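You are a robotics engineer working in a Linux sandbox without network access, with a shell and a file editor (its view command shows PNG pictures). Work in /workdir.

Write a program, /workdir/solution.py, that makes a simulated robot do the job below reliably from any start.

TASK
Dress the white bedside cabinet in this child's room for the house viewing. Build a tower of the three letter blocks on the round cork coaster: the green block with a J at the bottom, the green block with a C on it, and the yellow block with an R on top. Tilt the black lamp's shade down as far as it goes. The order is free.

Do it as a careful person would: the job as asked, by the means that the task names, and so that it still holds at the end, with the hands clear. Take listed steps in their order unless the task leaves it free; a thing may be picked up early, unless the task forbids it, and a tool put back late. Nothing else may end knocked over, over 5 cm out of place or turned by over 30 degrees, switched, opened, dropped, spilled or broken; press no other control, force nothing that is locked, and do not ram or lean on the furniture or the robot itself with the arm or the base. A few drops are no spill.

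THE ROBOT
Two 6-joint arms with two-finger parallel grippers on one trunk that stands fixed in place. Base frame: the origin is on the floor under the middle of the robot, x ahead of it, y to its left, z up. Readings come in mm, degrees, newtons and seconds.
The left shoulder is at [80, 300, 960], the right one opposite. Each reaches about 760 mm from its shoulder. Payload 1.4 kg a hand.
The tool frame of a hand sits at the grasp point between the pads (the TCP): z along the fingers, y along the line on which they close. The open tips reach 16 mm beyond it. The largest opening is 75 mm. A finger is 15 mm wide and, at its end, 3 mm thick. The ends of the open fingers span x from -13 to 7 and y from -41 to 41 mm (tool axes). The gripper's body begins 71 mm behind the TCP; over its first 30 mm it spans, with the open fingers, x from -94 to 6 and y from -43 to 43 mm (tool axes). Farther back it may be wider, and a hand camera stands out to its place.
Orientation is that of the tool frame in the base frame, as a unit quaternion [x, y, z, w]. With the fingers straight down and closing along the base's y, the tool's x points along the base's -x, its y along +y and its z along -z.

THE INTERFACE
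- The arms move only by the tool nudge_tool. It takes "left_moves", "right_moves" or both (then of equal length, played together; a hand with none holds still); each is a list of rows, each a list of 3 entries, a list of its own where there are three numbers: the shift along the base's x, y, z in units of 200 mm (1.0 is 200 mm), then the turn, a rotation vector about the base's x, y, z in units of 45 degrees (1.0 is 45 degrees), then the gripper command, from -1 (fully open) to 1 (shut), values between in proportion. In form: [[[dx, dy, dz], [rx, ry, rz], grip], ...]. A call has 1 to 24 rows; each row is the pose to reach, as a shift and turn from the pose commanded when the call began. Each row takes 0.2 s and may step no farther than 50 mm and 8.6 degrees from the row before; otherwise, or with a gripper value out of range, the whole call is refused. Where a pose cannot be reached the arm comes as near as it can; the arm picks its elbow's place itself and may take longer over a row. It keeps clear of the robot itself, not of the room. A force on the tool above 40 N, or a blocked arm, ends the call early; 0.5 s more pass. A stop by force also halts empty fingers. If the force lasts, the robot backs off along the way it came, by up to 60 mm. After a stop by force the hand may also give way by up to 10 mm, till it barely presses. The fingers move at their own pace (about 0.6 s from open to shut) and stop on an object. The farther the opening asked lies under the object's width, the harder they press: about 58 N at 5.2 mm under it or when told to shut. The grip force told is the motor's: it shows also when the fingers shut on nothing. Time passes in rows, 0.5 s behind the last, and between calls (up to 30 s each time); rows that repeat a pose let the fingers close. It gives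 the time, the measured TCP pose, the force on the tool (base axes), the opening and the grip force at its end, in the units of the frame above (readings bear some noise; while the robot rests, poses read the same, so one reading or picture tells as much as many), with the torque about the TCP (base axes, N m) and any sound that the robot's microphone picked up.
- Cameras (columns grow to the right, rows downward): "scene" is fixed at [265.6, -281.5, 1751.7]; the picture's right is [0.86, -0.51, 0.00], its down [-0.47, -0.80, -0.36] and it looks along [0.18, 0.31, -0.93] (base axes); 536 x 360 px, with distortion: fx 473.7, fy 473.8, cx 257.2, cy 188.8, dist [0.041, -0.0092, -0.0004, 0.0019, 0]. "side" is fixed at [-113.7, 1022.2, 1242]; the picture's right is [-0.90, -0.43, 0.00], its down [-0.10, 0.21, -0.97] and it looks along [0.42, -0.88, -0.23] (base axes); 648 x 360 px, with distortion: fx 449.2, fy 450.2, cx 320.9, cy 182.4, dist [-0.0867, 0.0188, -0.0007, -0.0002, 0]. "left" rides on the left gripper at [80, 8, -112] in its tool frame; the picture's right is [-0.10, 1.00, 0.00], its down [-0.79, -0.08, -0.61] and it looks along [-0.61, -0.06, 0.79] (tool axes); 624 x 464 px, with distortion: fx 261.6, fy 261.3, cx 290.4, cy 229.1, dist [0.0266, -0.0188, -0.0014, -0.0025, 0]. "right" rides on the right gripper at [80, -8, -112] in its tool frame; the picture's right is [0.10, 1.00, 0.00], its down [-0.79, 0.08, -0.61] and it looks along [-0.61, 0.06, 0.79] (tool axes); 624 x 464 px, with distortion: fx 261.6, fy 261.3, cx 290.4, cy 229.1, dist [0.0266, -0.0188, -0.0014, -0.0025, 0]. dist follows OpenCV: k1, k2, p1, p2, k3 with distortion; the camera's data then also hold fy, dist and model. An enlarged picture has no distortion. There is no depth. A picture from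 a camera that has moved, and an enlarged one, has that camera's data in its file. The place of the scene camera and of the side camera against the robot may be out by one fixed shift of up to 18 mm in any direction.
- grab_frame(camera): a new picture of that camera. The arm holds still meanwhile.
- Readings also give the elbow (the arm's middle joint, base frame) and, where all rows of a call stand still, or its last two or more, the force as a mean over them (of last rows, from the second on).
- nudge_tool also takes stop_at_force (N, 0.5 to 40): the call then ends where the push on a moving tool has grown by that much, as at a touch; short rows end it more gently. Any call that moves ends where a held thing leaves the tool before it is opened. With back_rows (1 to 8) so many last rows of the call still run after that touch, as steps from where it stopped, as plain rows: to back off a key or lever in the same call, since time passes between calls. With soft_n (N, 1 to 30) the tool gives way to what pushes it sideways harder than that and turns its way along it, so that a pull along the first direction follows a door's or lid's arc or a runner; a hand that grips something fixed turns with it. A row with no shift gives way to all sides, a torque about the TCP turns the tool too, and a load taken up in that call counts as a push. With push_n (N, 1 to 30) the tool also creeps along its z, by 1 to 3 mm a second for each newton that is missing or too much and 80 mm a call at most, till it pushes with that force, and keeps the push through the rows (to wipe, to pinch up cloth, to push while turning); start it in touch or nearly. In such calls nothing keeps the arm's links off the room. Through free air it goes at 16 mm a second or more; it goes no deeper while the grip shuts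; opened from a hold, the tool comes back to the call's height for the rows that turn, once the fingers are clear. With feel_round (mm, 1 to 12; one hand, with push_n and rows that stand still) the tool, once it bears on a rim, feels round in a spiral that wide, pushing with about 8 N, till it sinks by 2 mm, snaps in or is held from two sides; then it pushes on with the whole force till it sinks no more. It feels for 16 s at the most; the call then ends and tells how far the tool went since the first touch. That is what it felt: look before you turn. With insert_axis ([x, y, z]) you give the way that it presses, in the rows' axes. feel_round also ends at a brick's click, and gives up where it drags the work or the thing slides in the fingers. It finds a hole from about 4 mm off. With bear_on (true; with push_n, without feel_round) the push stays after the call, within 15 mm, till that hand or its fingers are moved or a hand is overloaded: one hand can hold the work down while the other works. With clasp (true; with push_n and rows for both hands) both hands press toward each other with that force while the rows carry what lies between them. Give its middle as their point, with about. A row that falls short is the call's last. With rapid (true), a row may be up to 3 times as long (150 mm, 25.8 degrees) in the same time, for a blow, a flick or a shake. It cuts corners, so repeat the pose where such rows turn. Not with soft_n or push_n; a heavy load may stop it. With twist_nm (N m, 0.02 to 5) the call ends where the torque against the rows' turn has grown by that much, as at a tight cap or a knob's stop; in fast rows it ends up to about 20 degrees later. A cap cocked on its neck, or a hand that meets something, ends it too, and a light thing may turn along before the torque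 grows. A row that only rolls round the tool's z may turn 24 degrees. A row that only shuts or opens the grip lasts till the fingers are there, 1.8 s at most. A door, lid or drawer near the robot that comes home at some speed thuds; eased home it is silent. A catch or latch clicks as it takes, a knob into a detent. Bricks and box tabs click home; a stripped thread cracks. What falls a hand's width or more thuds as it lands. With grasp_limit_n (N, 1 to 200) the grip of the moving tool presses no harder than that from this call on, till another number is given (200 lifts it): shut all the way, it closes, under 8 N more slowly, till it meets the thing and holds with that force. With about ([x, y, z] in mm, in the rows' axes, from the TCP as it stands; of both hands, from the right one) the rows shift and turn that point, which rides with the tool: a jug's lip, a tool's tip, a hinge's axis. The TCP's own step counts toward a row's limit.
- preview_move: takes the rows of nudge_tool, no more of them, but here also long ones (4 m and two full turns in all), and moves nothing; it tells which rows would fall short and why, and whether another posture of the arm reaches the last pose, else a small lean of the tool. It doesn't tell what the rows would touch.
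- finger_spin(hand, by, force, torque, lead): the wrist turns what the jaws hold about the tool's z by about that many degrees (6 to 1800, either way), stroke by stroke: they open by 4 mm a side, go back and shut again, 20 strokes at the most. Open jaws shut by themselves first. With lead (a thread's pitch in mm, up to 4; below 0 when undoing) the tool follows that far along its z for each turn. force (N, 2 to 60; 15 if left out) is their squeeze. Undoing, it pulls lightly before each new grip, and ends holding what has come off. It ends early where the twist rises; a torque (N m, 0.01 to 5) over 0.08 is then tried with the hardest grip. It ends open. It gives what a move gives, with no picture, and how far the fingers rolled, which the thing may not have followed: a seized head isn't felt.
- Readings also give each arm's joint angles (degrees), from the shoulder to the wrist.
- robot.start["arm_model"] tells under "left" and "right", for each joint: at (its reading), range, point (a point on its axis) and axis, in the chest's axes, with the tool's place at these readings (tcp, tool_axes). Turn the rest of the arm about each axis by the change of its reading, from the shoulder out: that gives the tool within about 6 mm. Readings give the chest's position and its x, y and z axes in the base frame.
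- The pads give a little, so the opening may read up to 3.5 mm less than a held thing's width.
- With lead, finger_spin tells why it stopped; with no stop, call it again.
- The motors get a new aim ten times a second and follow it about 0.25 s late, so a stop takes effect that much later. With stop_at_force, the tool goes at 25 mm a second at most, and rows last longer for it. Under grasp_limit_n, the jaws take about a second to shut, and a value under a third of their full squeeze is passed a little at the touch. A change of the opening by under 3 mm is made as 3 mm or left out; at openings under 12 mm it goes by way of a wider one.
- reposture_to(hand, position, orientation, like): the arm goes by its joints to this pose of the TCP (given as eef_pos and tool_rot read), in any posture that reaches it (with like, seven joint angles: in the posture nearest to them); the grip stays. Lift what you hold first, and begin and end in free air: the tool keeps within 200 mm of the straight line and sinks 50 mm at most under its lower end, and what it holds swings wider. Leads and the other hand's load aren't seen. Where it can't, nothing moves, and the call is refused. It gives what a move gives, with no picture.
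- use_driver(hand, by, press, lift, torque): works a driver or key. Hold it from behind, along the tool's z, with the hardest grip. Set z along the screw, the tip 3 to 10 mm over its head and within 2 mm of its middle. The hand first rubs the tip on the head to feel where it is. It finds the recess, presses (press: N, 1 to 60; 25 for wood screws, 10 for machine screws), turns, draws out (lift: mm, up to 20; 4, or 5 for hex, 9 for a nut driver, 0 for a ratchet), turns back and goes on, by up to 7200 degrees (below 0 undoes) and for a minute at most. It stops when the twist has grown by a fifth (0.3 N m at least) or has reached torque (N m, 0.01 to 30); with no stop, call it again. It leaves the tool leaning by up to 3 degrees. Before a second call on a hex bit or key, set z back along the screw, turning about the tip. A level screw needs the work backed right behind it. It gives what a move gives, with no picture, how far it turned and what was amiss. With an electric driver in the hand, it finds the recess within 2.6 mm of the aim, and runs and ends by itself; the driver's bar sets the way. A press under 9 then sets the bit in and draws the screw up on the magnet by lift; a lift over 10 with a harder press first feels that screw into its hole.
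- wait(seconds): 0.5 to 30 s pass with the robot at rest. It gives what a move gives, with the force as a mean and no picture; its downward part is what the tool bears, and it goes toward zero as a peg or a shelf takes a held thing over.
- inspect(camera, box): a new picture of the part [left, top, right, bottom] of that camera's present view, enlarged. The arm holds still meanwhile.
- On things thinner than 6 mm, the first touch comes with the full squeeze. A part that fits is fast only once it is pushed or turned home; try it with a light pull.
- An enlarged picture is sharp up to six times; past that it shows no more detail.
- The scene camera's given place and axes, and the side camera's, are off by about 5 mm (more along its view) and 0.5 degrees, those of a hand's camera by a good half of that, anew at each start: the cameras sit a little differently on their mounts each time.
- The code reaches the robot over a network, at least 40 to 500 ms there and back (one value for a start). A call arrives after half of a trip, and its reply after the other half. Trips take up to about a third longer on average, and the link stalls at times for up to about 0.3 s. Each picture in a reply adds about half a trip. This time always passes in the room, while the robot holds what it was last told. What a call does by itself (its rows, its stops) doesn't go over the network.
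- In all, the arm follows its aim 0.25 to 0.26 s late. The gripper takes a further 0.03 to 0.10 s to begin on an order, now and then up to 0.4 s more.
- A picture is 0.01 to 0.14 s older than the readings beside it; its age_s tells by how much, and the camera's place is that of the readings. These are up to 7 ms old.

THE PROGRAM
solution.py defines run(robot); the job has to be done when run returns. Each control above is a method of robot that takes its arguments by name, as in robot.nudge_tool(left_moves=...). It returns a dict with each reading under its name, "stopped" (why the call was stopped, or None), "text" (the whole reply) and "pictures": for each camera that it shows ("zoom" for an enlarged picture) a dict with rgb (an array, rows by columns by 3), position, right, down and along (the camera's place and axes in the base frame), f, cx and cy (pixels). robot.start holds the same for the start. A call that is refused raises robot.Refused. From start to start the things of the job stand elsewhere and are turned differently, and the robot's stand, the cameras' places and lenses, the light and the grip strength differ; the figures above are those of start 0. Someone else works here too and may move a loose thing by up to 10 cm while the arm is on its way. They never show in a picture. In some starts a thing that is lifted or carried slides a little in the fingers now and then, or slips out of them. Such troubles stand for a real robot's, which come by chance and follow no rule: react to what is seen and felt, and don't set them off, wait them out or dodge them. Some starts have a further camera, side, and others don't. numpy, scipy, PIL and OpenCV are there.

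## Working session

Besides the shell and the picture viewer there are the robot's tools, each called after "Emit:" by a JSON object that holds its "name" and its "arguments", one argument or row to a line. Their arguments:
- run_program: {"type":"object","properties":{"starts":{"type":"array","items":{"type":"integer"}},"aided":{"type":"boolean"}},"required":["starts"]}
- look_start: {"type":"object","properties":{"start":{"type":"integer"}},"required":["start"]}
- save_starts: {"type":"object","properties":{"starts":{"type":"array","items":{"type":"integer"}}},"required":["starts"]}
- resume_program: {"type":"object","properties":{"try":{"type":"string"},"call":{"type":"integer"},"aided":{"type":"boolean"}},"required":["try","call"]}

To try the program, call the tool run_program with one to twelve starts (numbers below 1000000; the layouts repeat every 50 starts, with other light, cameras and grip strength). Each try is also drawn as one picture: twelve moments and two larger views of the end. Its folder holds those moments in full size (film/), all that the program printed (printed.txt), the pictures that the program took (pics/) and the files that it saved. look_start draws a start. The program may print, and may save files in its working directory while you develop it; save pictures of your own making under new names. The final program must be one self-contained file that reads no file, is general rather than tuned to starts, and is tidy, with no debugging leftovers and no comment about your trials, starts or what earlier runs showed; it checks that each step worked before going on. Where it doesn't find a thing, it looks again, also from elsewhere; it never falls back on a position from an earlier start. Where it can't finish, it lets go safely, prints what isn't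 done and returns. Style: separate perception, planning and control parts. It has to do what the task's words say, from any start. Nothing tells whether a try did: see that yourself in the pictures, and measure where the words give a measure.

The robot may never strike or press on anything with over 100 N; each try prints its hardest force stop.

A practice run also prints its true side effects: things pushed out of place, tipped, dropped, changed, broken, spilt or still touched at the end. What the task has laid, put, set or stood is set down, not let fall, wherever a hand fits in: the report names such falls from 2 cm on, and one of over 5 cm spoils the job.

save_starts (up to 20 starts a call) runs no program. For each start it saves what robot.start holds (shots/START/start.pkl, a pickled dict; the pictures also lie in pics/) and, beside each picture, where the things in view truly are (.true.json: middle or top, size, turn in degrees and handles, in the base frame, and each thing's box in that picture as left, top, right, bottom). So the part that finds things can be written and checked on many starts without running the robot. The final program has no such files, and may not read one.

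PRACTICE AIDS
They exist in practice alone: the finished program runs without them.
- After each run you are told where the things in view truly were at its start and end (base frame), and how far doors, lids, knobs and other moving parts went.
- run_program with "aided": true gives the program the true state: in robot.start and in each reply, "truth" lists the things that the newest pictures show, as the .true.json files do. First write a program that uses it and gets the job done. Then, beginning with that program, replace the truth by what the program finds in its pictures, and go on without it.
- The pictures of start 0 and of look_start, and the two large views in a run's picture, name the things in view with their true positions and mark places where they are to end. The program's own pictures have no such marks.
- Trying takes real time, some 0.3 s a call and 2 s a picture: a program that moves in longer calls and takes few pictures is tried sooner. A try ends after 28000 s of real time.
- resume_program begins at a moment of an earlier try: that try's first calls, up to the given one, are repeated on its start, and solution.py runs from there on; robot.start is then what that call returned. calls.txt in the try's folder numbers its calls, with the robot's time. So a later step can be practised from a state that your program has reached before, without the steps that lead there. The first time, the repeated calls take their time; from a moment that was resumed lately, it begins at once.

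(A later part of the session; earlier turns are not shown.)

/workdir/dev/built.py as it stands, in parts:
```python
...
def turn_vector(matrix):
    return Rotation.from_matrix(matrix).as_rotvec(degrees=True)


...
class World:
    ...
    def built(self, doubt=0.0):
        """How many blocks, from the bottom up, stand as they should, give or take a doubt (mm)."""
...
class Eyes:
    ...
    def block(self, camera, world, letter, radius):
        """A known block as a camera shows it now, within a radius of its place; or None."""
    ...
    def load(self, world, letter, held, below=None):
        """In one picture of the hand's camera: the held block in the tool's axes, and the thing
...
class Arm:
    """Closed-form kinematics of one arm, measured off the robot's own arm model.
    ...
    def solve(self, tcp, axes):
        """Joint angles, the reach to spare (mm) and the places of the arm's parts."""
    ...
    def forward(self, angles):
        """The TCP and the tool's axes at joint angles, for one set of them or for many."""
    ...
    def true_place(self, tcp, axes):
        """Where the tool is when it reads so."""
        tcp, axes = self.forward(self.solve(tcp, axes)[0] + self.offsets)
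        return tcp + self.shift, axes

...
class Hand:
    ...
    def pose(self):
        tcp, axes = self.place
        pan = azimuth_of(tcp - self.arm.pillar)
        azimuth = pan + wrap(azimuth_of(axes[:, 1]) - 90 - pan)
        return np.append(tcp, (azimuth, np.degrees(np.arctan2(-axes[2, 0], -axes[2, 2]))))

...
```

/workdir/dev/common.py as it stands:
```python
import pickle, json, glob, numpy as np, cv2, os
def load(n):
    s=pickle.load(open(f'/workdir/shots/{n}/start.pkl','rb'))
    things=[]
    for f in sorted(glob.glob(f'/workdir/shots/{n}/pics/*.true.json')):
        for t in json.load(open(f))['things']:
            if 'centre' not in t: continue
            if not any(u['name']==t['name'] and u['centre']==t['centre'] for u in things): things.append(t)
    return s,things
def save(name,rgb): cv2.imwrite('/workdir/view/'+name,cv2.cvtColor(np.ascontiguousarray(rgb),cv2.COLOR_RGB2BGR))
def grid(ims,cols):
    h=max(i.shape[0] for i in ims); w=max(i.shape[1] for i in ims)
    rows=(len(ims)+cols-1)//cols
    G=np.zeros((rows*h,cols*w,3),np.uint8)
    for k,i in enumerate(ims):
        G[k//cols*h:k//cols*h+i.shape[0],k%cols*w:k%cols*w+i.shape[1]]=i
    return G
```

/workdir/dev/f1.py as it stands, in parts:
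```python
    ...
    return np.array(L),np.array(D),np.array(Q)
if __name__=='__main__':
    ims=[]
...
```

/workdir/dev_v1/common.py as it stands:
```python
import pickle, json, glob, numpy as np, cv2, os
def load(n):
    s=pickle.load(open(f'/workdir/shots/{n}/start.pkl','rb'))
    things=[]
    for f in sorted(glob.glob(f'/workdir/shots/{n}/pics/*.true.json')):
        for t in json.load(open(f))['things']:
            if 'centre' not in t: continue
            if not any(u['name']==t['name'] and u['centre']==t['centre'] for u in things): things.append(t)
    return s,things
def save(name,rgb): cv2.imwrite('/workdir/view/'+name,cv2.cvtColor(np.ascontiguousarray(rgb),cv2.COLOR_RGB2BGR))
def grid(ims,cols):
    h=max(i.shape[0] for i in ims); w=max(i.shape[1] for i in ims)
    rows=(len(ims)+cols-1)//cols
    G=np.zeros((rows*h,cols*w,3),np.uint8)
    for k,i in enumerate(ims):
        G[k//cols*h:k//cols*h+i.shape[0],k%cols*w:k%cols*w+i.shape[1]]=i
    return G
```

View /workdir/view/z.png

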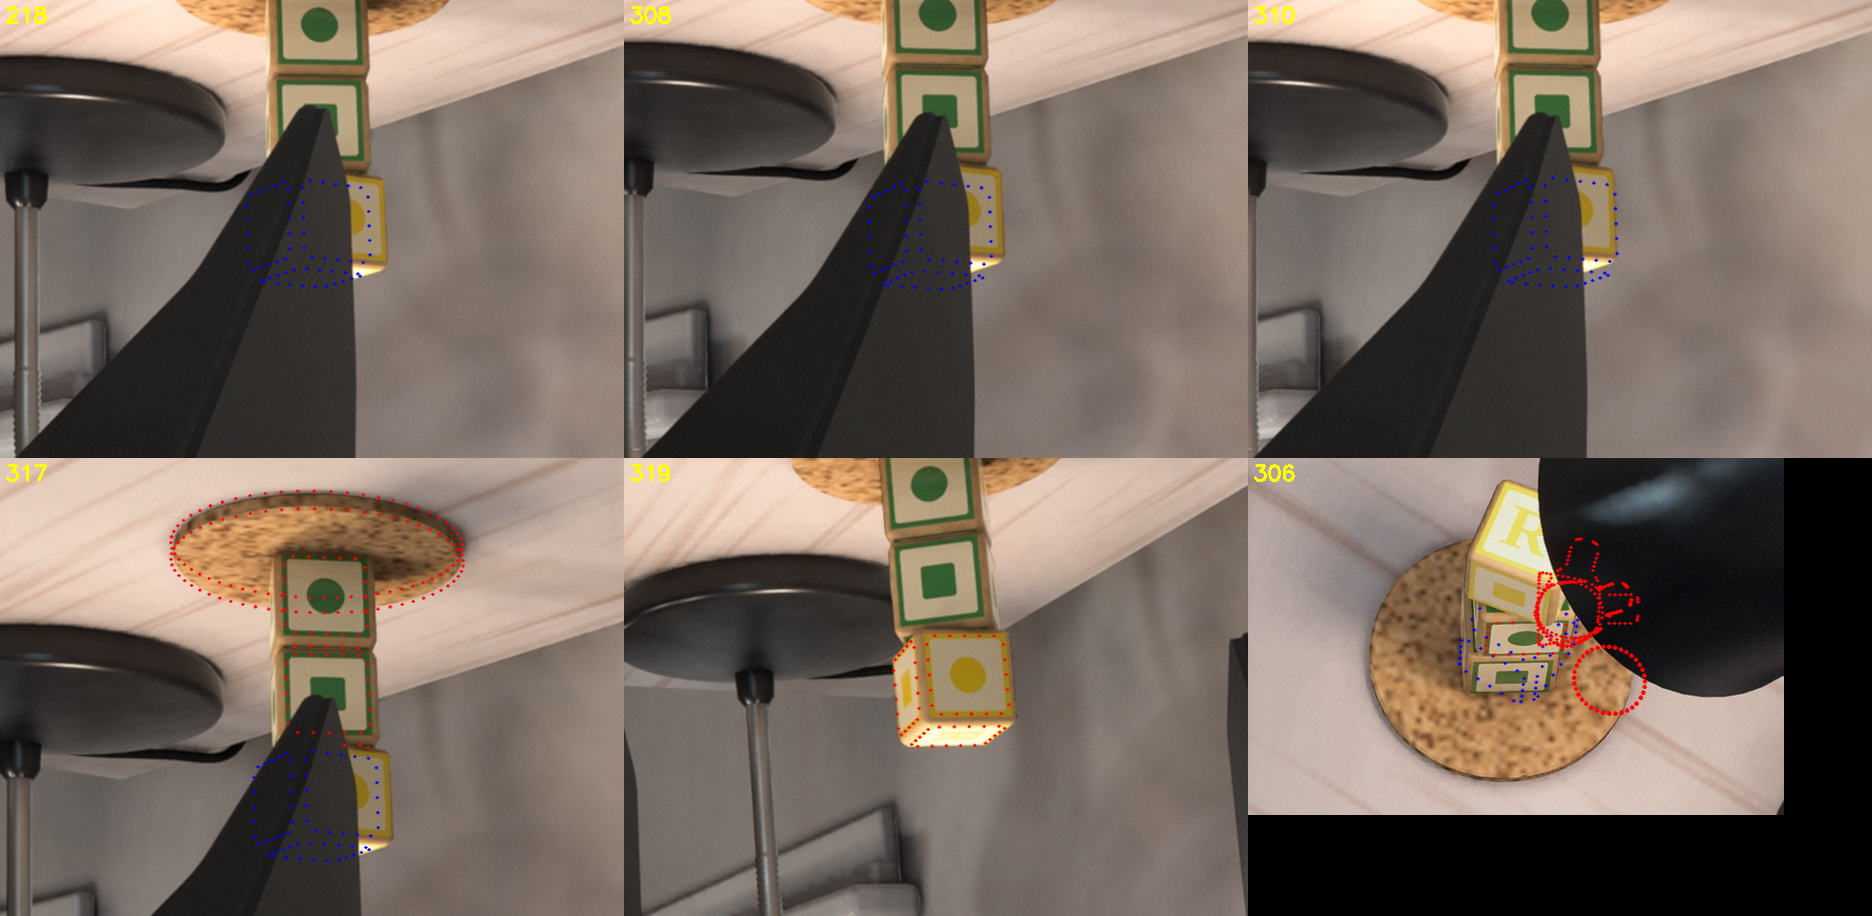

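```bash
cd /workdir/runs; grep -h "held\|LET_GO\|tower\|STACK" 014_start26/out.txt | cut -c1-170; echo; for d in 013_* 014_*; do echo $d $(grep -B4 LET_GO $d/out.txt | grep -o "rel \[.*\] F" | sed 's/rel //; s/ F//' | tr -d '\n') '|' $(grep "tower True" $d/out.txt | tail -1 | cut -d' ' -f6- | sed 's/tower True//'); done | cut -c1-230
```

```text
[ 10     7s]   tower True () ()
[ 23    19s]   tower True () ()
[ 40    45s]    held ([-1.5  2.2  7.6], [0.3 0.4 0.3]) open 33.10 rel None F [ 3.3 -1.8 -2.7]
[ 40    45s] STACK
[ 42    49s]    held ([-1.3  2.2  7.5], [0.  0.2 0. ]) open 33.10 rel [ 0.5  2.8 42.6] F [ 2.  -0.8 -1.4]
[ 47    55s]    held ([-1.4  2.2  7.5], [-0.1  0.   0. ]) open 33.10 rel [-1.1 -0.3 22.7] F [-1.9  1.8 -1.2]
[ 49    57s]    held ([-1.3  2.2  7.5], [-0.1  0.  -0.1]) open 33.10 rel [ 0.5 -1.4 18.1] F [-0.8 -0.4  2. ]
[ 51    59s]    held ([-1.4  2.2  7.5], [ 0.1 -0.   0. ]) open 33.10 rel [ 0.6 -1.7 17.2] F [-0.9  1.2  2.5]
[ 51    59s] LET_GO
[ 55    65s]   tower True ([ 0.7 -2.   0. ]) (-34.88)
[ 71    85s]    held ([-1.   2.1  8.8], [0.9 0.  1.2]) open 33.10 rel None F [ 0.2 -0.1 -2.4]
[ 71    85s] STACK
[ 75    92s]    held ([-0.9  2.2  8.8], [-0.2  0.1 -0.1]) open 33.10 rel [ 3.3  0.7 62.3] F [1.5 0.5 0.3]
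[ 80    98s]    held ([-0.9  2.1  8.7], [0.1 0.  0. ]) open 33.10 rel [ 0.  -0.3 39.8] F [ 0.1  0.  -0.1]
[ 82   100s]    held ([-0.9  2.1  8.8], [ 0. -0. -0.]) open 33.10 rel [ 0.6 -1.  35.3] F [-1.1  0.4  1.6]
[ 84   102s]    held ([-0.9  2.1  8.8], [-0.1  0.  -0. ]) open 33.10 rel [ 1.5 -1.6 34.5] F [ 0.1 -0.4  2.1]
[ 84   102s] LET_GO
[ 88   108s]   tower True ([ 0.4 -2.2  0. ], [ 1.7 -1.9  0. ]) (-35.34, -35.07)
[103   128s]    held ([0.2 2.2 8.4], [0.5 0.2 0.4]) open 33.10 rel None F [ 0.6 -1.2 -1.7]
[103   128s] STACK
[111   140s]    held ([0.4 2.2 8.4], [-0.1  0.1 -0.2]) open 33.10 rel [-0.9 -1.1 61. ] F [-3.8  2.   0.5]
[116   146s]    held ([0.4 2.2 8.4], [-0.   0.1  0.1]) open 33.10 rel [-0.3  2.1 38.9] F [-1.3  1.1  0.1]
[118   148s]    held ([0.4 2.3 8.3], [-0.  -0.1 -0.2]) open 33.10 rel [ 3.9 -1.3 39.5] F [ 3.5 -1.7  0.7]
[120   150s]    held ([0.3 2.2 8.5], [ 0.  -0.1  0.2]) open 33.00 rel [ 1.3  0.5 36.3] F [-6.5  4.9  2.3]
[122   153s]    held ([0.3 2.3 8.4], [-0.1 -0.1 -0.1]) open 33.10 rel [ 1.3  0.3 36.6] F [-2.4  2.8  3.1]
[122   153s] LET_GO
[126   159s]   tower True ([ 0. -2.  0.], [0.6 1.2 0. ], [-0.6 -4.1  0. ]) (-35.15, -27.19, -37.21)
[171   202s]   tower True ([ 0.7 -2.4  0. ], [ 1.6 -2.   0. ], [ 0.5 -1.8  0. ]) (-34.74, -34.49, -36.87)
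The tower stands and the shade is down.

013_start10 [ 0.2 -1.3 17.4][-0.9 0.2 33.7][ 0.5 -0.2 33.4] | ([-0.9 -0.6 0. ], [-0.8 0.1 0. ], [0.1 1.1 0. ]) (-24.92, -24.53, -23.80)
013_start11 [-1.6 0.1 17.1][ 1. -1.8 33.9][ 1.5 0.4 34. ] | ([-3.2 2.3 0. ], [ 1.1 -2.1 0. ], [ 1.8 -0.2 0. ]) (-39.20, -39.33, -40.47)
013_start16 [-1.1 -0.4 17.3] | 51s] ([-0.7 -0.8 0. ]) (-25.02)
013_start17 [-0.2 0.3 16.7][-0.3 0.2 34.2][ 0.3 0.3 34. ] | ([-1.5 -1.7 0. ], [ 0.1 -0.6 0. ], [0.1 0.5 0. ]) (-21.08, -21.33, -21.29)
013_start2 [ 2. -0.4 16.8][ 0.7 -0.2 34.3][-0.4 -1.5 34.2] | ([ 1.9 -0.5 0. ], [ 1. -0.4 0. ], [-1.3 -0.6 0. ]) (-39.58, -38.88, -39.13)
013_start3 [-0.6 1.9 17.1][ 0.2 0.6 34.5][-0.9 1.1 34.1] | ([-0.7 1.9 0. ], [ 1.1 -0.4 0. ], [-2.6 5.2 0. ]) (35.27, 36.46, 37.82)
013_start39 [ 1.6 -1.3 17.3][-0. 0.1 33.7][ 0.5 -1. 33.9] | ([-0. 0.3 0. ], [ 0.3 -0.5 0. ], [ 0. -0.5 0. ]) (-19.47, -19.65, -18.76)
013_start5 [-1.5 1.5 16.9][-0.7 -1.7 33.9][ 0.8 1.6 34. ] | ([-3. 3.7 0. ], [-0.3 -1.6 0. ], [1.3 0.8 0. ]) (-34.42, -33.79, -34.01)
013_start6 [-0.1 -1.1 17.2][-0.6 0.1 33.7][ 0. 1.2 34. ] | ([-1.7 0.5 0. ], [ 0.2 -0.4 0. ], [-0.8 2.3 0. ]) (34.26, 34.91, 35.33)
013_start7 [ 0.7 0.7 17.1][-0. 0.3 34. ][-1.1 -0.7 33.9] | ([-0.4 1.5 0. ], [0.1 0.3 0. ], [-2.2 0.8 0. ]) (-39.90, -39.25, -39.51)
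013_start8 [ 0.9 -1.4 17.2][ 2.3 1.6 34.1][ 0.7 0.9 33.7][ 1.5 -1.2 33.8][ 0.5 -2.2 34.8] | ([ 0.3 -2.3 0. ], [ 1.8 -1.6 0. ], [ 0.9 -2.3 0. ]) (-29.60, -29.37, -30.43)
013_start9 [ 1.4 -1.3 16.8][-0.3 -0.5 34. ][ 2.4 -0.6 34. ] | ([0.5 0.1 0. ], [-0.5 0.6 0. ], [ 3.8 -1.8 0. ]) (-24.35, -24.03, -24.81)
014_start16 [ 1.6 -1.6 17.4][-0.3 0.1 34. ][-0.1 0.5 33.7] | ([ 1.4 -1.4 0. ], [-0.8 0.8 0. ], [-0.6 1.4 0. ]) (-24.62, -24.38, -24.37)
014_start18 [-0.8 -1.5 17. ][-0.8 -1. 34.4][-0.5 -0.2 34.5] | ([-1.6 -0.9 0. ], [-1.3 -0.2 0. ], [-1.4 0.8 0. ]) (-34.94, -35.14, 44.11)
014_start19 [ 0.3 -0.1 17.4][-1.7 -0.1 34. ][ 1.9 0.8 34.9] | ([0.3 0.1 0. ], [-1.5 0.1 0. ], [1.4 2.2 0. ]) (-33.93, -33.24, -33.46)
014_start20 [ 1. -0.5 17.2][ 0.6 -1.9 33.6][ 1.1 -0.1 33.9][ 0.4 0.3 33.7][ 0.3 -0.2 34.6] | ([0.5 0.1 0. ], [ 1.5 -1.1 0. ], [-0.8 1.7 0. ]) (35.52, 35.73, 11.10)
014_start21 [-0.2 -0.7 16.7][ 0.3 -0.2 33.7][ 0.1 0.9 34. ] | ([-2. 0.8 0. ], [-0.1 0.4 0. ], [-0.4 1.7 0. ]) (-29.43, -29.62, -28.79)
014_start22 [ 0.8 -0.5 17.8][-1.2 0.8 34.5][-0.3 0.9 34.5] | ([ 0.9 -1.3 0. ], [-1.1 2.5 0. ], [-0.3 1.6 0. ]) (-34.69, -35.01, -35.96)
014_start24 [-0.2 0.3 17.1][-0.3 -0.7 33.7][ 2.1 0.2 34.1] | ([-0.6 0.6 0. ], [-0.7 0.1 0. ], [2.1 0.8 0. ]) (-34.57, -35.01, -34.88)
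014_start25 [-2.7 -0.5 17.4][-2.6 -0.6 33.8][ 0.1 0.3 34. ] | ([-2.2 -0.4 0. ], [-3.2 0.6 0. ], [0.1 1.2 0. ]) (-29.77, -30.62, -30.42)
014_start26 [ 0.6 -1.7 17.2][ 1.5 -1.6 34.5][ 1.3 0.3 36.6] | ([ 0.7 -2.4 0. ], [ 1.6 -2. 0. ], [ 0.5 -1.8 0. ]) (-34.74, -34.49, -36.87)
014_start29 [-1.8 -0. 17.1][-0.1 -0. 34. ][ 0.7 0.3 33.9] | ([-2.1 -0.1 0. ], [-0.7 0.6 0. ], [0.2 1. 0. ]) (-29.31, -29.02, -29.12)
014_start3 [ 1. -2.6 17.5][-2.2 0.5 34.1][ 0.8 1.2 33.9] | ([-1.5 4.8 0. ], [-1.6 0.5 0. ], [1. 1.3 0. ]) (36.30, 37.81, 37.73)
014_start8 [-2.6 -0.1 16.9][ 0.6 -1.1 33.8][ 1.1 0.4 33.8] | ([-3.5 0.4 0. ], [ 0.3 -0.3 0. ], [0.6 1.2 0. ]) (-29.95, -30.05, -30.49)
```

```bash
cd /workdir/dev; cat > s13.py <<'E'
from common import *
import re,sys
exec(open('/workdir/dev/built.py').read().split('# ---------------- dev hooks')[0])
np.set_printoptions(precision=1,suppress=True,linewidth=200)
nums=lambda s:[float(x) for x in re.findall(r'-?\d+\.?\d*',s)]
D={}
for d in sorted(glob.glob('/workdir/runs/01[34]_*')):
    n=int(d.split('start')[1]); s,T=load(n); L=open(d+'/out.txt').read().split('\n')
    M,st=pickle.load(open(d+'/moves.pkl','rb')); arm=Arm(st,'left')
    kinds=[l.split()[-1] for l in open(d+'/calls.txt') if l[0].isdigit()]
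    co=np.array(nums([l for l in L if 'search scene' in l][0].split(' co ')[1])[:3]); tc=np.array([t for t in T if t['name']=='coaster'][0]['centre']); tc[2]=726
    rows=[]
    for i,l in enumerate(L):
        if 'cal=' not in l: continue
        c=int(l[1:4]); k=kinds[:c].count('nudge_tool')-2; r=M[k][1]
        cal=nums(l.split('cal=')[1]); arm.offsets,arm.shift=np.array(cal[:6]),np.array(cal[6:9]); pose=np.array(cal[9:14])
        name=L[i-1].split('calib')[1].split()[0]; miss=np.array(nums(L[i-1].split('(',1)[1])[:6])
        p=np.array(r['left_eef_pos']); R=Rotation.from_quat(r['left_tool_rot']).as_matrix()
        tp,tR=arm.true_place(p,R)
        if np.linalg.norm(miss[:3])>20 and rows: continue
        rows.append(dict(c=c,name=name,p=p,R=R,e=tp-p,w=turn_vector(tR@R.T),q=np.array(r['left_joint angles']),miss=miss,drift=pose[:3]-tp,open=r['left_opening'],F=np.array(r['left_contact_force']),ang=arm.solve(p,R)[0]))
    D[os.path.basename(d)]=dict(rows=rows,cam=co-tc,st=st)
pickle.dump(D,open('/tmp/cal.pkl','wb'))
for k in ('014_start16','014_start20','013_start9','013_start39'):
    print(k,D[k]['cam']); last=None
    for r in D[k]['rows']:
        if last is None or np.linalg.norm(r['p']-last)>45:
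            print('  ',r['c'],r['name'][:2].ljust(2),r['p'],r['q'][[0,1,3,4,5,6]],'e',r['e']-D[k]['cam'],'w',r['w'],'w_tool',r['w']@r['R'],'miss',r['miss'][:3]); last=r['p']
E
python s13.py
```

```text
014_start16 [-7.1  3.9 18. ]
   9 J  [351.1 320.5 930.3] [-15.9 -14.  133.4  30.9  59.1 -42.3] e [ 2.   2.8 11.9] w [ 1.  -5.1  0.7] w_tool [-3.3 -3.6  1.9] miss [-14.7 -12.8 -43.4]
   13 J  [501.3 215.3 784.9] [ 11.7  38.  101.3  15.8  93.8   6.1] e [ 0.2 -1.9 10.2] w [-1.9 -5.   1. ] w_tool [ 0.9 -5.1 -1.6] miss [ 8.6 -4.8  0.7]
   23 J  [538.6 209.6 735.4] [11.7 51.5 89.5 14.5 94.5  6.4] e [-0.2 -4.2 11.2] w [-1.8 -5.1  0.9] w_tool [ 0.9 -5.2 -1.5] miss [ 0.6  0.3 -0.4]
   30 co [586.5  77.6 765.8] [22.8 67.9 48.9 38.3 88.9 -3.4] e [-2.6 -2.1 10. ] w [-2.8 -4.2  0.7] w_tool [ 0.3 -5.  -0.9] miss [ 2.9 -6.2  1.7]
   63 J  [355.8 305.3 896.8] [-11.7  -6.9 134.2  26.9  61.5 -39.4] e [ 3.6  2.4 11.1] w [ 0.4 -4.8  0.9] w_tool [-2.9 -3.7  1.4] miss [-7.4  5.4  3.4]
   69 C  [639.4 152.6 770.4] [12.8 60.8 67.6 12.3 82.2 -9. ] e [-4.9 -0.1 16.1] w [-1.9 -4.9  0.8] w_tool [-0.8 -5.2 -0.4] miss [ 6.7 -4.2 -3.4]
   75 C  [685.6 131.1 728.2] [13.8 84.6 28.9 27.7 82.7 -8.4] e [-17.    2.3  22.6] w [-1.8 -5.3  1. ] w_tool [-1.1 -5.6 -0.3] miss [ 7.2 -1.4 -5.9]
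   92 J  [370.2 308.8 897.1] [-12.1  -3.6 131.1  26.7  60.8 -39.9] e [ 2.2  0.3 10.5] w [ 0.5 -5.   1. ] w_tool [-3.1 -3.8  1.4] miss [-10.4   8.8   8. ]
   98 C  [637.2 155.9 769.8] [12.1 57.5 77.6  0.4 80.7 -8.5] e [-5.3  0.8 18.5] w [-1.7 -4.9  0.9] w_tool [-0.9 -5.1 -0.3] miss [ 7.9 -4.5 -4.6]
   105 C  [683.8 132.6 727.7] [13.5 75.8 50.1  9.8 81.8 -7.9] e [-8.3  0.  19. ] w [-1.8 -4.8  0.7] w_tool [-0.8 -5.2 -0.2] miss [ 1.2 -0.4  0.1]
   114 J  [590.1  73.2 792.1] [22.9 50.9 84.6 -0.1 88.6 -2. ] e [-4.3 -1.5 18.1] w [-2.4 -4.4  0.9] w_tool [-0.4 -5.  -0.9] miss [-2.6 -2.5  0.5]
   130 R  [546.8 -13.3 758.9] [ 27.6  56.2  86.3  -9.1  67.3 -17.7] e [-4.9 -4.2 17.7] w [-2.5 -3.9  1. ] w_tool [-1.9 -4.3  0.9] miss [-1.   1.2  0.6]
   137 R  [573.1 -48.2 728.3] [ 29.8  68.1  69.6  -5.4  69.5 -15.7] e [-5.5 -2.4 17.8] w [-2.8 -3.9  0.8] w_tool [-1.6 -4.5  0.9] miss [ 0.6 -0.3 -0.2]
   146 C  [588.6  71.  824.2] [23.1 45.1 90.7 -5.6 88.5 -1.6] e [-8.4 -3.6 19.2] w [-2.5 -4.3  0.7] w_tool [-0.3 -5.  -0.8] miss [ 2.1  2.9 -0.4]
   196 R  [364.9 311.9 901.5] [-13.3  -5.1 131.6  27.9  59.9 -40.9] e [ 2.4  1.6 13.2] w [ 1.  -4.8  1. ] w_tool [-3.3 -3.4  1.6] miss [-12.3   2.4  -3. ]
014_start20 [-8.6 -7.4 26.7]
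   9 J  [350.3 319.6 929. ] [-15.7 -13.8 133.4  31.1  59.3 -42. ] e [-0.4 -3.9 -3.9] w [ 3.6 -1.4 -2.7] w_tool [-1.   0.9  4.5] miss [ 10.7   8.8 -19.2]
   13 J  [506.3 220.6 793.4] [  4.2  33.1 114.   -2.7  68.1 -22. ] e [-0.7 -0.5  1.1] w [ 3.7 -1.8 -2.6] w_tool [-1.4  0.8  4.6] miss [ 4.7 -4.9 -3.8]
   17 J  [540.3 193.2 742.5] [  7.4  46.8 103.7  -6.7  69.9 -18.5] e [-0.8  0.5  1.8] w [ 3.7 -1.9 -2.5] w_tool [-1.5  0.7  4.6] miss [ 0.1 -0.2  0. ]
   25 co [591.3   1.5 774.7] [ 25.2  66.9  53.9  23.4  69.6 -19.6] e [ 3.4  4.  -1. ] w [ 2.6 -2.4 -2.9] w_tool [-0.8  0.8  4.5] miss [ 1.1 -4.7  2.6]
   42 C  [578.9 148.3 786.1] [ 19.   45.4  97.2  -6.4 103.6  19.1] e [-5.4 -3.3  0.8] w [ 4.5 -0.2 -2.5] w_tool [-1.3 -0.3  5. ] miss [ 0.7  9.2 -1.5]
   52 C  [619.4 156.9 743.2] [ 16.1  57.7  84.1  -5.4 100.6  17.2] e [-5.2 -2.   1.9] w [ 4.5 -0.2 -2.2] w_tool [-1.6 -0.3  4.8] miss [ 0.1 -1.2 -0.3]
   60 J  [596.2   3.9 814.4] [ 24.   60.1  60.5  18.6  67.  -18.4] e [ 2.6  3.2 -1.7] w [ 3.4 -3.  -2.4] w_tool [-1.5  1.1  4.8] miss [-2.3 -8.6  1.6]
   78 R  [406.  -54.3 784.7] [ 49.6  38.1 116.2 -22.8 107.2  21.5] e [ 2.2  5.  -0.1] w [ 4.7 -2.6 -1.5] w_tool [-2.2 -0.4  5.1] miss [-2.1  0.6  0. ]
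   84 R  [443.3 -69.8 744.4] [ 47.   50.  104.4 -22.5 104.7  19.8] e [0.7 4.  0.2] w [ 4.6 -2.4 -1.7] w_tool [-2.  -0.2  5.1] miss [ 0.1 -0.5  0.4]
   93 C  [594.8   0.1 850.7] [ 23.3  54.   67.6  11.9  63.  -16.6] e [ 0.7  3.1 -3. ] w [ 3.7 -3.3 -1.8] w_tool [-1.7  1.2  4.8] miss [ 0.7 -3.6  0.3]
   143 R  [364.5 322.2 911.3] [-17.5  -8.5 134.5  24.3  55.8 -39.2] e [-1.  -5.2 -2.6] w [ 3.5 -1.3 -2.6] w_tool [-0.8  1.   4.4] miss [-4.1 12.7 -8. ]
   150 R  [572.9  57.6 855.4] [ 15.3  47.6  79.7  11.1  46.2 -33.1] e [ 2.1  1.8 -2.7] w [ 2.7 -3.9 -1.3] w_tool [-1.5  1.1  4.6] miss [ 2.2 -4.   0.5]
   155 R  [593.2   6.7 824.5] [ 19.7  58.9  67.    9.3  47.6 -28.6] e [ 1.7  2.  -3.8] w [ 2.7 -3.8 -1.2] w_tool [-1.5  1.3  4.4] miss [0.7 0.2 0.1]
   176 R  [360.4 325.4 904.5] [-18.2  -7.9 135.2  24.4  56.1 -40.1] e [ 0.6 -5.  -5.4] w [ 3.3 -1.2 -2.8] w_tool [-0.6  0.9  4.3] miss [-6.9  8.1  0.7]
   185 R  [496.1  96.3 775.7] [ 23.9  38.7 126.6 -41.9  87.6   3.7] e [-0.9  2.1  0.9] w [ 4.6 -2.  -1.3] w_tool [-1.6  0.2  4.9] miss [-0.9  0.8  1.4]
   192 R  [535.9  80.3 743.9] [ 23.5  49.6 113.6 -39.5  87.1   4.1] e [-2.5  0.6  0.5] w [ 4.7 -1.8 -1.4] w_tool [-1.6  0.4  5. ] miss [ 0.4  0.4 -0.3]
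   200 C  [591.8  15.5 844.4] [ 17.9  67.6  41.8  39.9  39.8 -46.5] e [ 1.9  1.7 -4.5] w [ 2.  -3.9 -1.9] w_tool [-0.8  1.5  4.5] miss [ 1.8 -7.2  3. ]
   219 J  [360.9 321.7 903.9] [-17.2  -8.3 135.8  23.5  56.5 -39.5] e [-1.3 -2.4 -4.4] w [ 3.3 -1.3 -3. ] w_tool [-0.5  0.8  4.5] miss [-3.1  8.9  0.4]
   227 R  [586.6  53.4 854.5] [ 14.2  61.2  51.5  39.5  38.1 -51.3] e [ 3.3  0.8 -3.5] w [ 1.9 -4.  -1.9] w_tool [-0.7  1.4  4.5] miss [ 2.4 -3.5  0.6]
   232 R  [596.    6.2 823. ] [ 18.6  70.   42.4  34.9  39.8 -45.5] e [ 3.6  1.1 -2.8] w [ 1.8 -4.1 -1.9] w_tool [-0.8  1.3  4.6] miss [ 0.3 -0.4 -0.4]
   261 R  [361.4 327.6 905.5] [-18.5  -7.9 135.   24.4  55.9 -40.3] e [ 2.2 -2.5 -5.2] w [ 3.2 -1.2 -2.8] w_tool [-0.6  0.9  4.3] miss [-6.9  4.2  1.2]
   270 R  [494.1  96.1 778.2] [ 24.7  37.8 127.1 -41.4  90.1   5. ] e [-1.3  1.2  0.9] w [ 4.6 -1.7 -1.7] w_tool [-1.3  0.2  5. ] miss [ 1.1  1.3 -1.1]
   275 R  [537.9  79.6 744.8] [ 23.8  49.5 113.  -38.4  88.5   5.3] e [-2.   1.3  0.8] w [ 4.8 -1.6 -1.3] w_tool [-1.8  0.4  4.8] miss [-0.4 -0.5 -0.2]
   283 C  [595.1  12.  850.1] [ 18.4  63.9  48.4  32.6  42.2 -41.4] e [ 1.6  1.6 -4.8] w [ 2.3 -3.7 -2.3] w_tool [-0.4  1.7  4.6] miss [ 1.7 -5.   2. ]
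   311 C  [356.8 316.6 903.3] [-16.8 -10.  137.7  22.1  56.4 -37.7] e [ 2.1  1.6 -2.3] w [ 3.4 -1.2 -3. ] w_tool [-0.5  1.   4.6] miss [-5.7  6.  -2.5]
   319 R  [404.9 338.4 925.7] [-20.9  10.7 109.9  49.3  45.2 -72. ] e [ 1.4 -6.2 -4.7] w [ 2.7 -1.8 -3.4] w_tool [0.3 1.4 4.5] miss [2.5 6.9 2.2]
013_start9 [ 4.4  0.5 13.2]
   9 J  [350.4 320.3 929.7] [-15.8 -13.6 133.1  31.5  59.3 -42.3] e [  4.   -2.3 -12.2] w [-0.7  4.1  2.9] w_tool [ 0.3  3.  -4.1] miss [-0.5 -0.8  5. ]
   26 J  [464.4 170.3 808.3] [ 15.9  29.1 111.1  12.4  80.4 -18.5] e [ 2.8  5.  -8. ] w [1.3 3.  3.2] w_tool [-0.9  3.2 -3.1] miss [ 1.6 -1.2 -3.5]
   32 J  [487.8 157.  753.6] [ 17.   41.4 105.1   6.6  81.3 -17.8] e [ 2.5  5.3 -7.1] w [1.4 2.9 3.2] w_tool [-0.9  3.2 -3.1] miss [-0.1  0.  -0. ]
   39 co [579.3  59.8 785.8] [24.5 62.3 56.1 33.5 88.  -2.9] e [ 0.9  6.4 -8.2] w [1.3 2.6 3. ] w_tool [-1.4  2.8 -2.7] miss [ 5.2 -0.4  0.1]
   54 C  [595.2 173.  801.4] [ 15.3  60.3  55.2  43.6 105.7  38. ] e [ 0.1  1.7 -6.5] w [1.1 1.5 2.8] w_tool [-2.7  0.8 -1.8] miss [2.  2.6 0.8]
   63 C  [617.1 182.8 751.3] [ 13.7  70.   47.9  40.4 104.9  36.1] e [-1.8  1.3 -7.5] w [1.1 1.7 2.8] w_tool [-2.8  1.  -1.8] miss [ 1.1  2.6 -0.6]
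   71 J  [586.3  60.9 820.9] [24.  62.6 47.4 42.2 87.7 -3.2] e [ 1.   6.8 -8.2] w [1.4 2.4 3.1] w_tool [-1.6  2.7 -2.8] miss [-2.8 -4.2  0.4]
   83 R  [439.2  70.1 803. ] [ 26.5  33.7 105.2  16.9  67.  -44.6] e [ 3.6  7.9 -9.3] w [2.6 3.1 3.1] w_tool [ 0.4  3.4 -3.8] miss [-2.2 -1.8  1. ]
   91 R  [444.3  39.5 754.5] [ 29.8  43.2 102.4   8.7  67.9 -42. ] e [ 3.8  7.7 -8.2] w [2.5 3.1 3.1] w_tool [ 0.4  3.3 -3.8] miss [-0.2 -0.4 -0.8]
   99 C  [584.3  58.4 856.4] [24.5 53.6 58.1 35.  88.4 -2.9] e [ 0.   4.3 -9.5] w [1.1 2.5 3.1] w_tool [-1.5  2.7 -2.7] miss [2.8 2.2 1.2]
   153 R  [346.5 320.2 925.7] [-17.1 -16.7 137.8  27.3  56.5 -46.4] e [  5.1  -3.5 -11. ] w [-1.2  4.6  2.8] w_tool [ 0.8  3.1 -4.5] miss [-6.1  4.3  2.3]
013_start39 [-2.7 -2.1 18.8]
   9 J  [351.8 321.2 930.1] [-16.  -13.7 133.2  30.9  59.2 -42.2] e [1.8 1.2 8.9] w [-0.8 -4.1  0.3] w_tool [-1.5 -3.9  0.9] miss [-14.1   3.4 -38.4]
   13 J  [461.  255.6 791.6] [  6.9  31.6 109.5  17.9  90.6  -2.8] e [ 1.7 -2.9  6. ] w [-2.4 -4.2  1.2] w_tool [ 1.1 -4.5 -1.9] miss [ 5.8 -3.9 -1.2]
   22 J  [493.5 250.7 739.4] [  7.1  44.5 101.2  13.7  91.   -2.7] e [ 1.3 -3.6  6.6] w [-2.4 -4.4  1.2] w_tool [ 1.1 -4.6 -1.8] miss [ 0.6  0.7 -0.2]
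   29 co [523.3 145.5 771.8] [18.9 49.2 83.2 26.  90.6 -2.9] e [ 0.3 -2.9  6.2] w [-3.4 -3.4  1. ] w_tool [ 1.4 -4.4 -1.7] miss [-0.1 -3.9  1. ]
   47 C  [596.5 169.7 776.7] [ 19.5  53.4  80.9  10.9 116.2  25.9] e [-2.1 -3.   9.7] w [-3.4 -4.   0.4] w_tool [ 2.8 -2.9 -3.4] miss [ 1.7 -0.8 -0.6]
   52 C  [633.7 182.1 736.4] [ 16.6  65.2  67.3  12.  113.8  23.4] e [-3.6 -3.7 10.5] w [-3.2 -4.3  0.3] w_tool [ 2.9 -3.3 -3.2] miss [ 0.7  0.2 -0.2]
   61 J  [523.2 143.9 798.5] [ 19.   35.8 108.6  -4.9  90.5  -2.4] e [-2.1 -2.6 12. ] w [-3.1 -3.6  0.4] w_tool [ 0.9 -4.4 -1.5] miss [-2.5 -1.9  0.4]
   79 R  [451.1  33.9 784.1] [ 43.1  49.9  81.8  38.1 128.8  65.4] e [-2.  -5.5  0.8] w [-4.5 -2.9  1.1] w_tool [ 3.4 -0.3 -4.3] miss [-2.7 -2.7  2.6]
   84 R  [481.7  48.  743.3] [ 39.3  56.6  79.4  30.5 127.8  60.3] e [-3.2 -7.3  2.5] w [-4.5 -3.2  0.8] w_tool [ 3.6 -0.7 -4.2] miss [ 0.2 -0.2 -0.1]
   93 C  [521.8 140.  837.8] [ 19.7  32.2 101.8   8.8  91.6  -0.8] e [-2.6 -5.7 11.1] w [-3.2 -3.5  0.3] w_tool [ 1.2 -4.4 -1.5] miss [ 0.7  3.2 -1.2]
   157 R  [350.  319.2 903.8] [-14.8  -9.2 134.4  28.9  60.6 -43. ] e [ 1.8 -0.1  9.2] w [-0.7 -4.2  0.7] w_tool [-1.9 -3.8  0.8] miss [-2.6  3.2 -2.5]
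```

```bash
cd /workdir/dev; cat > s14.py <<'E'
from common import *
from scipy.optimize import minimize
exec(open('/workdir/dev/built.py').read().split('# ---------------- dev hooks')[0])
np.set_printoptions(precision=2,suppress=True,linewidth=200)
D=pickle.load(open('/tmp/cal.pkl','rb')); RUNS=[]
for k,d in D.items():
    arm=Arm(d['st'],'left'); rows=[]
    for r in d['rows']:
        if r['q'][3]<38: continue
        a=r['ang']; p0,R0=arm.forward(a); P,Rs=arm.forward(a+0.01*np.eye(6))
        r['Jv']=((P-p0)/0.01).T; r['Jw']=(turn_vector(Rs@R0.T)/0.01).T; rows.append(r)
    RUNS.append(rows)
def phi(r,lam):
    Z=np.zeros((3,3)); I=np.eye(3); Z6=np.zeros((3,6))
    return np.block([[r['Jv']*lam,r['Jv'],I,r['R'],Z,Z],[r['Jw'],Z6,Z,Z,r['R'],I]])
def evaluate(lam,doubt,old=(3.5,1.0),new=(.2,.35),keep=12):
    E=[];W=[]
    for rows in RUNS:
        F=[phi(r,lam) for r in rows]
        for i in range(1,len(rows)):
            if np.linalg.norm(rows[i]['p']-rows[i-1]['p'])<70: continue
            A=[np.diag(1/np.maximum(doubt,1e-4))];b=[np.zeros(len(doubt))]
            for j in range(max(0,i-keep),i):
                s=1/np.repeat(new if j==i-1 else old,3)
                if rows[j]['name']=='coaster': s[3:]=0
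                A.append(F[j]*s[:,None]); b.append(np.append(rows[j]['e'],rows[j]['w'])*s)
            x=np.linalg.lstsq(np.vstack(A),np.concatenate(b),rcond=None)[0]; m=F[i]@x-np.append(rows[i]['e'],rows[i]['w'])
            E.append(m[:3]); 
            if rows[i]['name']!='coaster': W.append(m[3:])
    E=np.linalg.norm(E,axis=1);W=np.linalg.norm(W,axis=1)
    return np.sqrt((E**2).mean()),np.percentile(E,95),E.max(),np.sqrt((W**2).mean()),W.max()
def dv(j=0,j2=0,s=16,t=0,r=0,b=0): return np.concatenate([np.broadcast_to(j,6),np.broadcast_to(j2,6),[s]*3,[t]*3,[r]*3,[b]*3]).astype(float)
if __name__=='__main__':
    cur=[0.8,1.2,2.5,3.5,2.5,4.0]
    print('current',np.array(evaluate(1,dv(cur))))
    print('tool rot',np.array(evaluate(0,dv(r=3))))
    print('base rot',np.array(evaluate(0,dv(b=3))))
    print('tool+base rot',np.array(evaluate(0,dv(r=3,b=2))))
    for t in (2,5,10): print('tool+base rot, tool shift',t,np.array(evaluate(0,dv(r=3,b=2,t=t))))
    for lam in (0,.2,.4,.6): print('lam',lam,np.array(evaluate(lam,dv(cur))),np.array(evaluate(lam,dv(2.5))),np.array(evaluate(lam,dv(2.5,t=5))),np.array(evaluate(lam,dv(2.5,j2=.7))))
    for j2 in (.3,.7,1.5): print('j2',j2,np.array(evaluate(0,dv(j2=j2,r=3,b=2))))
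E
python s14.py
```

```text
current [ 6.1  11.18 13.76  0.48  1.89]
tool rot [ 8.65 15.6  34.27  2.06  8.1 ]
base rot [ 8.65 15.6  34.27  1.7   7.08]
tool+base rot [ 8.65 15.6  34.27  1.75  6.7 ]
tool+base rot, tool shift 2 [ 8.43 15.63 38.25  1.75  6.7 ]
tool+base rot, tool shift 5 [ 8.51 17.21 40.61  1.75  6.7 ]
tool+base rot, tool shift 10 [ 8.66 16.23 39.67  1.75  6.7 ]
lam 0 [ 8.65 15.6  34.27  0.47  1.91] [ 8.65 15.6  34.27  0.53  1.98] [ 8.51 17.21 40.61  0.53  1.98] [ 6.83 12.28 21.38  0.53  1.98]
lam 0.2 [ 7.6  14.27 25.09  0.47  1.93] [ 7.63 14.18 25.36  0.55  2.01] [ 7.43 15.29 27.56  0.53  2.03] [ 6.55 11.64 20.38  0.5   1.99]
lam 0.4 [ 6.83 12.83 18.47  0.47  1.93] [ 6.95 13.23 19.44  0.53  1.97] [ 6.6  12.67 19.56  0.52  2.01] [ 6.35 11.16 19.38  0.49  1.98]
lam 0.6 [ 6.39 11.23 15.75  0.48  1.92] [ 6.62 11.93 18.35  0.52  1.94] [ 6.18 11.1  18.39  0.5   1.98] [ 6.28 11.16 18.46  0.49  1.96]
j2 0.3 [ 7.51 13.98 21.78  1.75  6.7 ]
j2 0.7 [ 6.83 12.28 21.38  1.75  6.7 ]
j2 1.5 [ 6.7  13.56 20.27  1.75  6.7 ]
```

```bash
cd /workdir/dev; cat > s15.py <<'E'
from s14 import *
def f(v,show=False):
    e=np.exp(v); r=evaluate(v[0],dv(j=e[1:7],j2=e[7],t=e[8],r=e[9]),old=(e[10],e[11]))
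    if show: print(v[0],e[1:],np.array(r))
    return r[0]+2*r[3]
v=np.append(.8,np.log([0.8,1.2,2.5,3.5,2.5,4.0,.3,3,.5,3.5,1])); f(v,True)
r=minimize(f,v,method='Powell',options=dict(maxfev=500,xtol=.1,ftol=.003)); f(r.x,True)
E
timeout 550 python s15.py
python - <<'E'
import pickle,numpy as np
np.set_printoptions(precision=1,suppress=True,linewidth=200)
D=pickle.load(open('/tmp/cal.pkl','rb'))
for k,d in D.items():
    R=[r for r in d['rows'] if r['q'][3]>38]; e=np.array([r['e']-d['cam'] for r in R]); w=np.array([r['w'] for r in R])
    print(k.ljust(12),'e first',e[0],'mean',e[1:-1].mean(0),'ptp',np.ptp(e,axis=0),'w',w[0],w[1:-1].mean(0),'min elbow',min(r['q'][3] for r in d['rows']))
E
```

```text
0.8 [0.8 1.2 2.5 3.5 2.5 4.  0.3 3.  0.5 3.5 1. ] [ 5.71 10.23 14.17  0.47  1.98]
1.1343659093643093 [9.73e-02 4.89e-05 1.13e-01 7.27e+19 2.79e+07 1.03e+00 8.24e-02 3.28e-01 2.44e-04 2.68e-01 7.96e-02] [ 4.96  9.56 13.37  0.46  2.09]
013_start10  e first [ 3.8  2.  -5.8] mean [ 2.9  5.5 -1.7] ptp [ 6.2 10.1  6.7] w [ 3.3  0.6 -0.8] [ 4.3 -0.8 -0.4] min elbow 84.0
013_start11  e first [ 0.4 -5.8  0.4] mean [ 0.8 -1.2 -0.2] ptp [6.5 9.2 5.2] w [-1.  -0.   2.1] [-1.  -0.3  2.2] min elbow 66.7
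013_start16  e first [ 1.7  2.5 11.8] mean [-27.9   3.4  17.4] ptp [58.9 22.5 10. ] w [ 0.9 -5.1  0.8] [-3.3 -3.8  0. ] min elbow 38.2
013_start17  e first [ 7.1 -5.8 -2.7] mean [ 6.5  0.4 -2. ] ptp [ 2.7 12.1  3.4] w [ 1.7 -0.1 -1.4] [ 1.9 -0.  -1.5] min elbow 96.9
013_start2   e first [ 4.5 -6.  -8.6] mean [ 2.6  2.4 -8.4] ptp [ 3.9 14.   2.7] w [ 0.5  0.5 -0.9] [ 1.3  0.8 -0.8] min elbow 84.4
013_start3   e first [  4.2 -13.1 -10.2] mean [-6.6 -3.6 -8.1] ptp [43.6 16.7  7.1] w [-0.1  1.9  2.1] [0.8 1.3 3. ] min elbow 85.1
013_start39  e first [1.8 1.2 8.9] mean [-1.5 -3.8  8.7] ptp [ 5.5  8.5 11.8] w [-0.8 -4.1  0.3] [-3.3 -3.7  0.6] min elbow 67.3
013_start5   e first [-4.8  0.3 -3.2] mean [-4.6 13.2 -5. ] ptp [ 4.8 17.  11.8] w [-1.2  0.7 -1.6] [ 1.2  2.  -1.7] min elbow 75.6
013_start6   e first [  1.   -9.1 -10.4] mean [  2.3   3.6 -11.7] ptp [10.  21.   5.9] w [ 1.2  0.8 -1.7] [ 3.   0.9 -1.7] min elbow 63.1
013_start7   e first [ 8.5 -5.  -8. ] mean [ 8.6 -3.4 -4.7] ptp [6.1 6.8 4.6] w [ 2.5 -0.9 -1.1] [ 2.6 -1.6 -0.5] min elbow 99.6
013_start8   e first [ 6.8 -8.5  0.8] mean [ 3.4 -0.3 -4.4] ptp [14.8 17.8 11.9] w [-3.9 -0.2  1.4] [-3.5  1.3  1.5] min elbow 69.0
013_start9   e first [  4.   -2.3 -12.2] mean [ 1.1  4.9 -8.4] ptp [ 6.8 11.5  5.7] w [-0.7  4.1  2.9] [1.3 2.6 3.1] min elbow 47.4
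014_start16  e first [ 2.   2.8 11.9] mean [-4.1 -2.1 14.8] ptp [12.1  7.  10.3] w [ 1.  -5.1  0.7] [-2.1 -4.5  0.8] min elbow 19.1
014_start18  e first [  0.6 -13.2  -4.5] mean [  1.3   8.4 -11.7] ptp [ 8.5 37.3  9.8] w [-6.6  4.   1.9] [-3.1  6.   1.5] min elbow 69.8
014_start19  e first [ 3.3 -3.9 -9.1] mean [ 3.7 10.6 -9.8] ptp [13.  21.6  7.5] w [ 0.9  2.3 -0.2] [ 3.3  1.4 -0.3] min elbow 50.4
014_start20  e first [-0.4 -3.9 -3.9] mean [ 0.6  1.6 -1.7] ptp [ 8.9 11.8  7.9] w [ 3.6 -1.4 -2.7] [ 3.3 -2.6 -2.1] min elbow 41.6
014_start21  e first [ 3.6 -8.2 -4.9] mean [ 2.7  1.1 -5.7] ptp [ 4.5 11.6  4. ] w [-1.6  1.3  1.6] [-0.6  1.6  1.3] min elbow 66.6
014_start22  e first [  8.6 -11.2 -10.6] mean [  7.2   6.  -10.9] ptp [ 6.4 23.7  3.1] w [ 0.7  1.5 -2.1] [ 3.   1.8 -2.7] min elbow 73.6
014_start24  e first [-1.  -4.5 -3.4] mean [-1.8  1.2 -3.3] ptp [5.  9.3 2.4] w [-1.4  1.1  1.4] [-0.2  1.2  1.5] min elbow 78.6
014_start25  e first [ 2.6 -2.  -8.2] mean [-1.7  8.3 -5.6] ptp [ 7.8 16.9  9.9] w [ 1.1  1.4 -2.3] [ 3.   0.9 -1.8] min elbow 55.2
014_start26  e first [-1.8 -9.5 -6.7] mean [ 1.8  0.3 -4.2] ptp [ 8.  13.9  6.2] w [0.6 1.4 1.4] [1.3 0.2 1. ] min elbow 68.9
014_start29  e first [-2.6 -3.3  6.4] mean [-4.9 -5.9 10.5] ptp [8.  5.6 5.7] w [ 0.7 -3.3  0.7] [-1.5 -2.8  0.5] min elbow 74.1
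014_start3   e first [  4.2 -12.9 -10.2] mean [ 6.8 -4.9 -7.3] ptp [12.  15.2  7.1] w [-0.1  1.9  2. ] [0.6 1.9 1.9] min elbow 107.0
014_start8   e first [ 6.3 -8.9  0.9] mean [ 4.5  1.2 -6.2] ptp [ 6.8 16.9 12.3] w [-4.  -0.1  1.5] [-3.6  1.1  1.8] min elbow 67.0
```

```bash
cd /workdir/dev; sed -i "s/^for k,d in D.items():/for k,d in D.items():\n    if k in ('013_start16','013_start3'): continue/" s14.py; python s14.py | head -4; cat > s15.py <<'E'
from s14 import *
for j in ([0.8,1.2,2.5,3.5,2.5,4.0],[.5,.5,.5,4,4,4],[.8,.4,.8,4,4,3],[.3,.3,.3,4,4,3],[.3,.1,.3,4,4,3],[1,.5,1,4,4,3],[.5,.5,1.2,4,4,3]):
  for s in (16,25):
    print(j,s,[np.array(evaluate(1,dv(j,s=s),old=o)) for o in ((3.5,1),(2,.6),(5,.6),(2,1.5))])
E
python s15.py
```

```text
current [ 6.06 10.99 13.76  0.46  1.73]
tool rot [ 8.69 15.01 34.27  2.05  8.1 ]
base rot [ 8.69 15.01 34.27  1.7   7.08]
tool+base rot [ 8.69 15.01 34.27  1.73  6.7 ]
[0.8, 1.2, 2.5, 3.5, 2.5, 4.0] 16 [array([ 6.06, 10.99, 13.76,  0.46,  1.73]), array([ 6.11, 11.24, 15.63,  0.48,  1.73]), array([ 6.19, 11.27, 12.88,  0.43,  1.73]), array([ 6.01, 11.27, 15.91,  0.77,  2.21])]
[0.8, 1.2, 2.5, 3.5, 2.5, 4.0] 25 [array([ 5.94, 10.77, 13.58,  0.45,  1.62]), array([ 6.02, 11.34, 15.63,  0.47,  1.62]), array([ 6.04, 11.06, 13.16,  0.43,  1.62]), array([ 5.93, 11.29, 15.92,  0.77,  2.16])]
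[0.5, 0.5, 0.5, 4, 4, 4] 16 [array([ 6.  , 10.27, 14.25,  0.46,  1.57]), array([ 5.83, 10.13, 14.25,  0.48,  1.57]), array([ 6.21, 10.55, 14.25,  0.43,  1.57]), array([ 5.68,  9.97, 14.25,  0.8 ,  2.48])]
[0.5, 0.5, 0.5, 4, 4, 4] 25 [array([ 5.98, 10.24, 14.24,  0.46,  1.51]), array([ 5.82, 10.04, 14.24,  0.47,  1.51]), array([ 6.19, 10.49, 14.24,  0.43,  1.51]), array([ 5.66,  9.87, 14.24,  0.8 ,  2.44])]
[0.8, 0.4, 0.8, 4, 4, 3] 16 [array([ 5.94, 10.24, 14.08,  0.45,  1.45]), array([ 5.83, 10.51, 14.08,  0.47,  1.45]), array([ 6.13, 10.49, 14.08,  0.43,  1.45]), array([ 5.69, 10.6 , 14.08,  0.78,  2.42])]
[0.8, 0.4, 0.8, 4, 4, 3] 25 [array([ 5.89, 10.21, 14.01,  0.45,  1.35]), array([ 5.8 , 10.48, 14.01,  0.47,  1.35]), array([ 6.07, 10.45, 14.01,  0.42,  1.35]), array([ 5.66, 10.59, 14.01,  0.78,  2.38])]
[0.3, 0.3, 0.3, 4, 4, 3] 16 [array([ 6.11, 10.35, 14.22,  0.47,  1.48]), array([ 5.88, 10.06, 14.22,  0.48,  1.48]), array([ 6.32, 10.51, 14.22,  0.43,  1.48]), array([ 5.71,  9.83, 14.22,  0.82,  2.47])]
[0.3, 0.3, 0.3, 4, 4, 3] 25 [array([ 6.1 , 10.34, 14.23,  0.47,  1.45]), array([ 5.87, 10.04, 14.23,  0.48,  1.45]), array([ 6.31, 10.5 , 14.23,  0.43,  1.45]), array([ 5.7 ,  9.79, 14.23,  0.83,  2.43])]
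[0.3, 0.1, 0.3, 4, 4, 3] 16 [array([ 6.12, 10.33, 14.21,  0.47,  1.48]), array([ 5.87, 10.04, 14.21,  0.48,  1.48]), array([ 6.33, 10.52, 14.21,  0.43,  1.48]), array([ 5.7 ,  9.95, 14.21,  0.82,  2.49])]
[0.3, 0.1, 0.3, 4, 4, 3] 25 [array([ 6.11, 10.35, 14.22,  0.47,  1.45]), array([ 5.86, 10.03, 14.22,  0.48,  1.45]), array([ 6.32, 10.51, 14.22,  0.43,  1.45]), array([ 5.69,  9.93, 14.22,  0.82,  2.46])]
[1, 0.5, 1, 4, 4, 3] 16 [array([ 5.94, 10.46, 14.  ,  0.46,  1.44]), array([ 5.88, 10.67, 14.  ,  0.48,  1.44]), array([ 6.12, 10.47, 14.  ,  0.43,  1.44]), array([ 5.76, 10.76, 14.  ,  0.78,  2.37])]
[1, 0.5, 1, 4, 4, 3] 25 [array([ 5.88, 10.42, 13.88,  0.45,  1.29]), array([ 5.84, 10.53, 13.88,  0.47,  1.29]), array([ 6.04, 10.42, 13.88,  0.42,  1.29]), array([ 5.72, 10.53, 13.88,  0.78,  2.33])]
[0.5, 0.5, 1.2, 4, 4, 3] 16 [array([ 5.92, 10.29, 13.75,  0.45,  1.47]), array([ 5.79, 10.29, 13.75,  0.47,  1.47]), array([ 6.12, 10.47, 13.75,  0.43,  1.47]), array([ 5.66, 10.1 , 13.75,  0.77,  2.3 ])]
[0.5, 0.5, 1.2, 4, 4, 3] 25 [array([ 5.86, 10.18, 13.89,  0.45,  1.42]), array([ 5.75, 10.19, 13.89,  0.46,  1.42]), array([ 6.04, 10.41, 13.89,  0.42,  1.42]), array([ 5.62,  9.98, 13.89,  0.77,  2.26])]
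```

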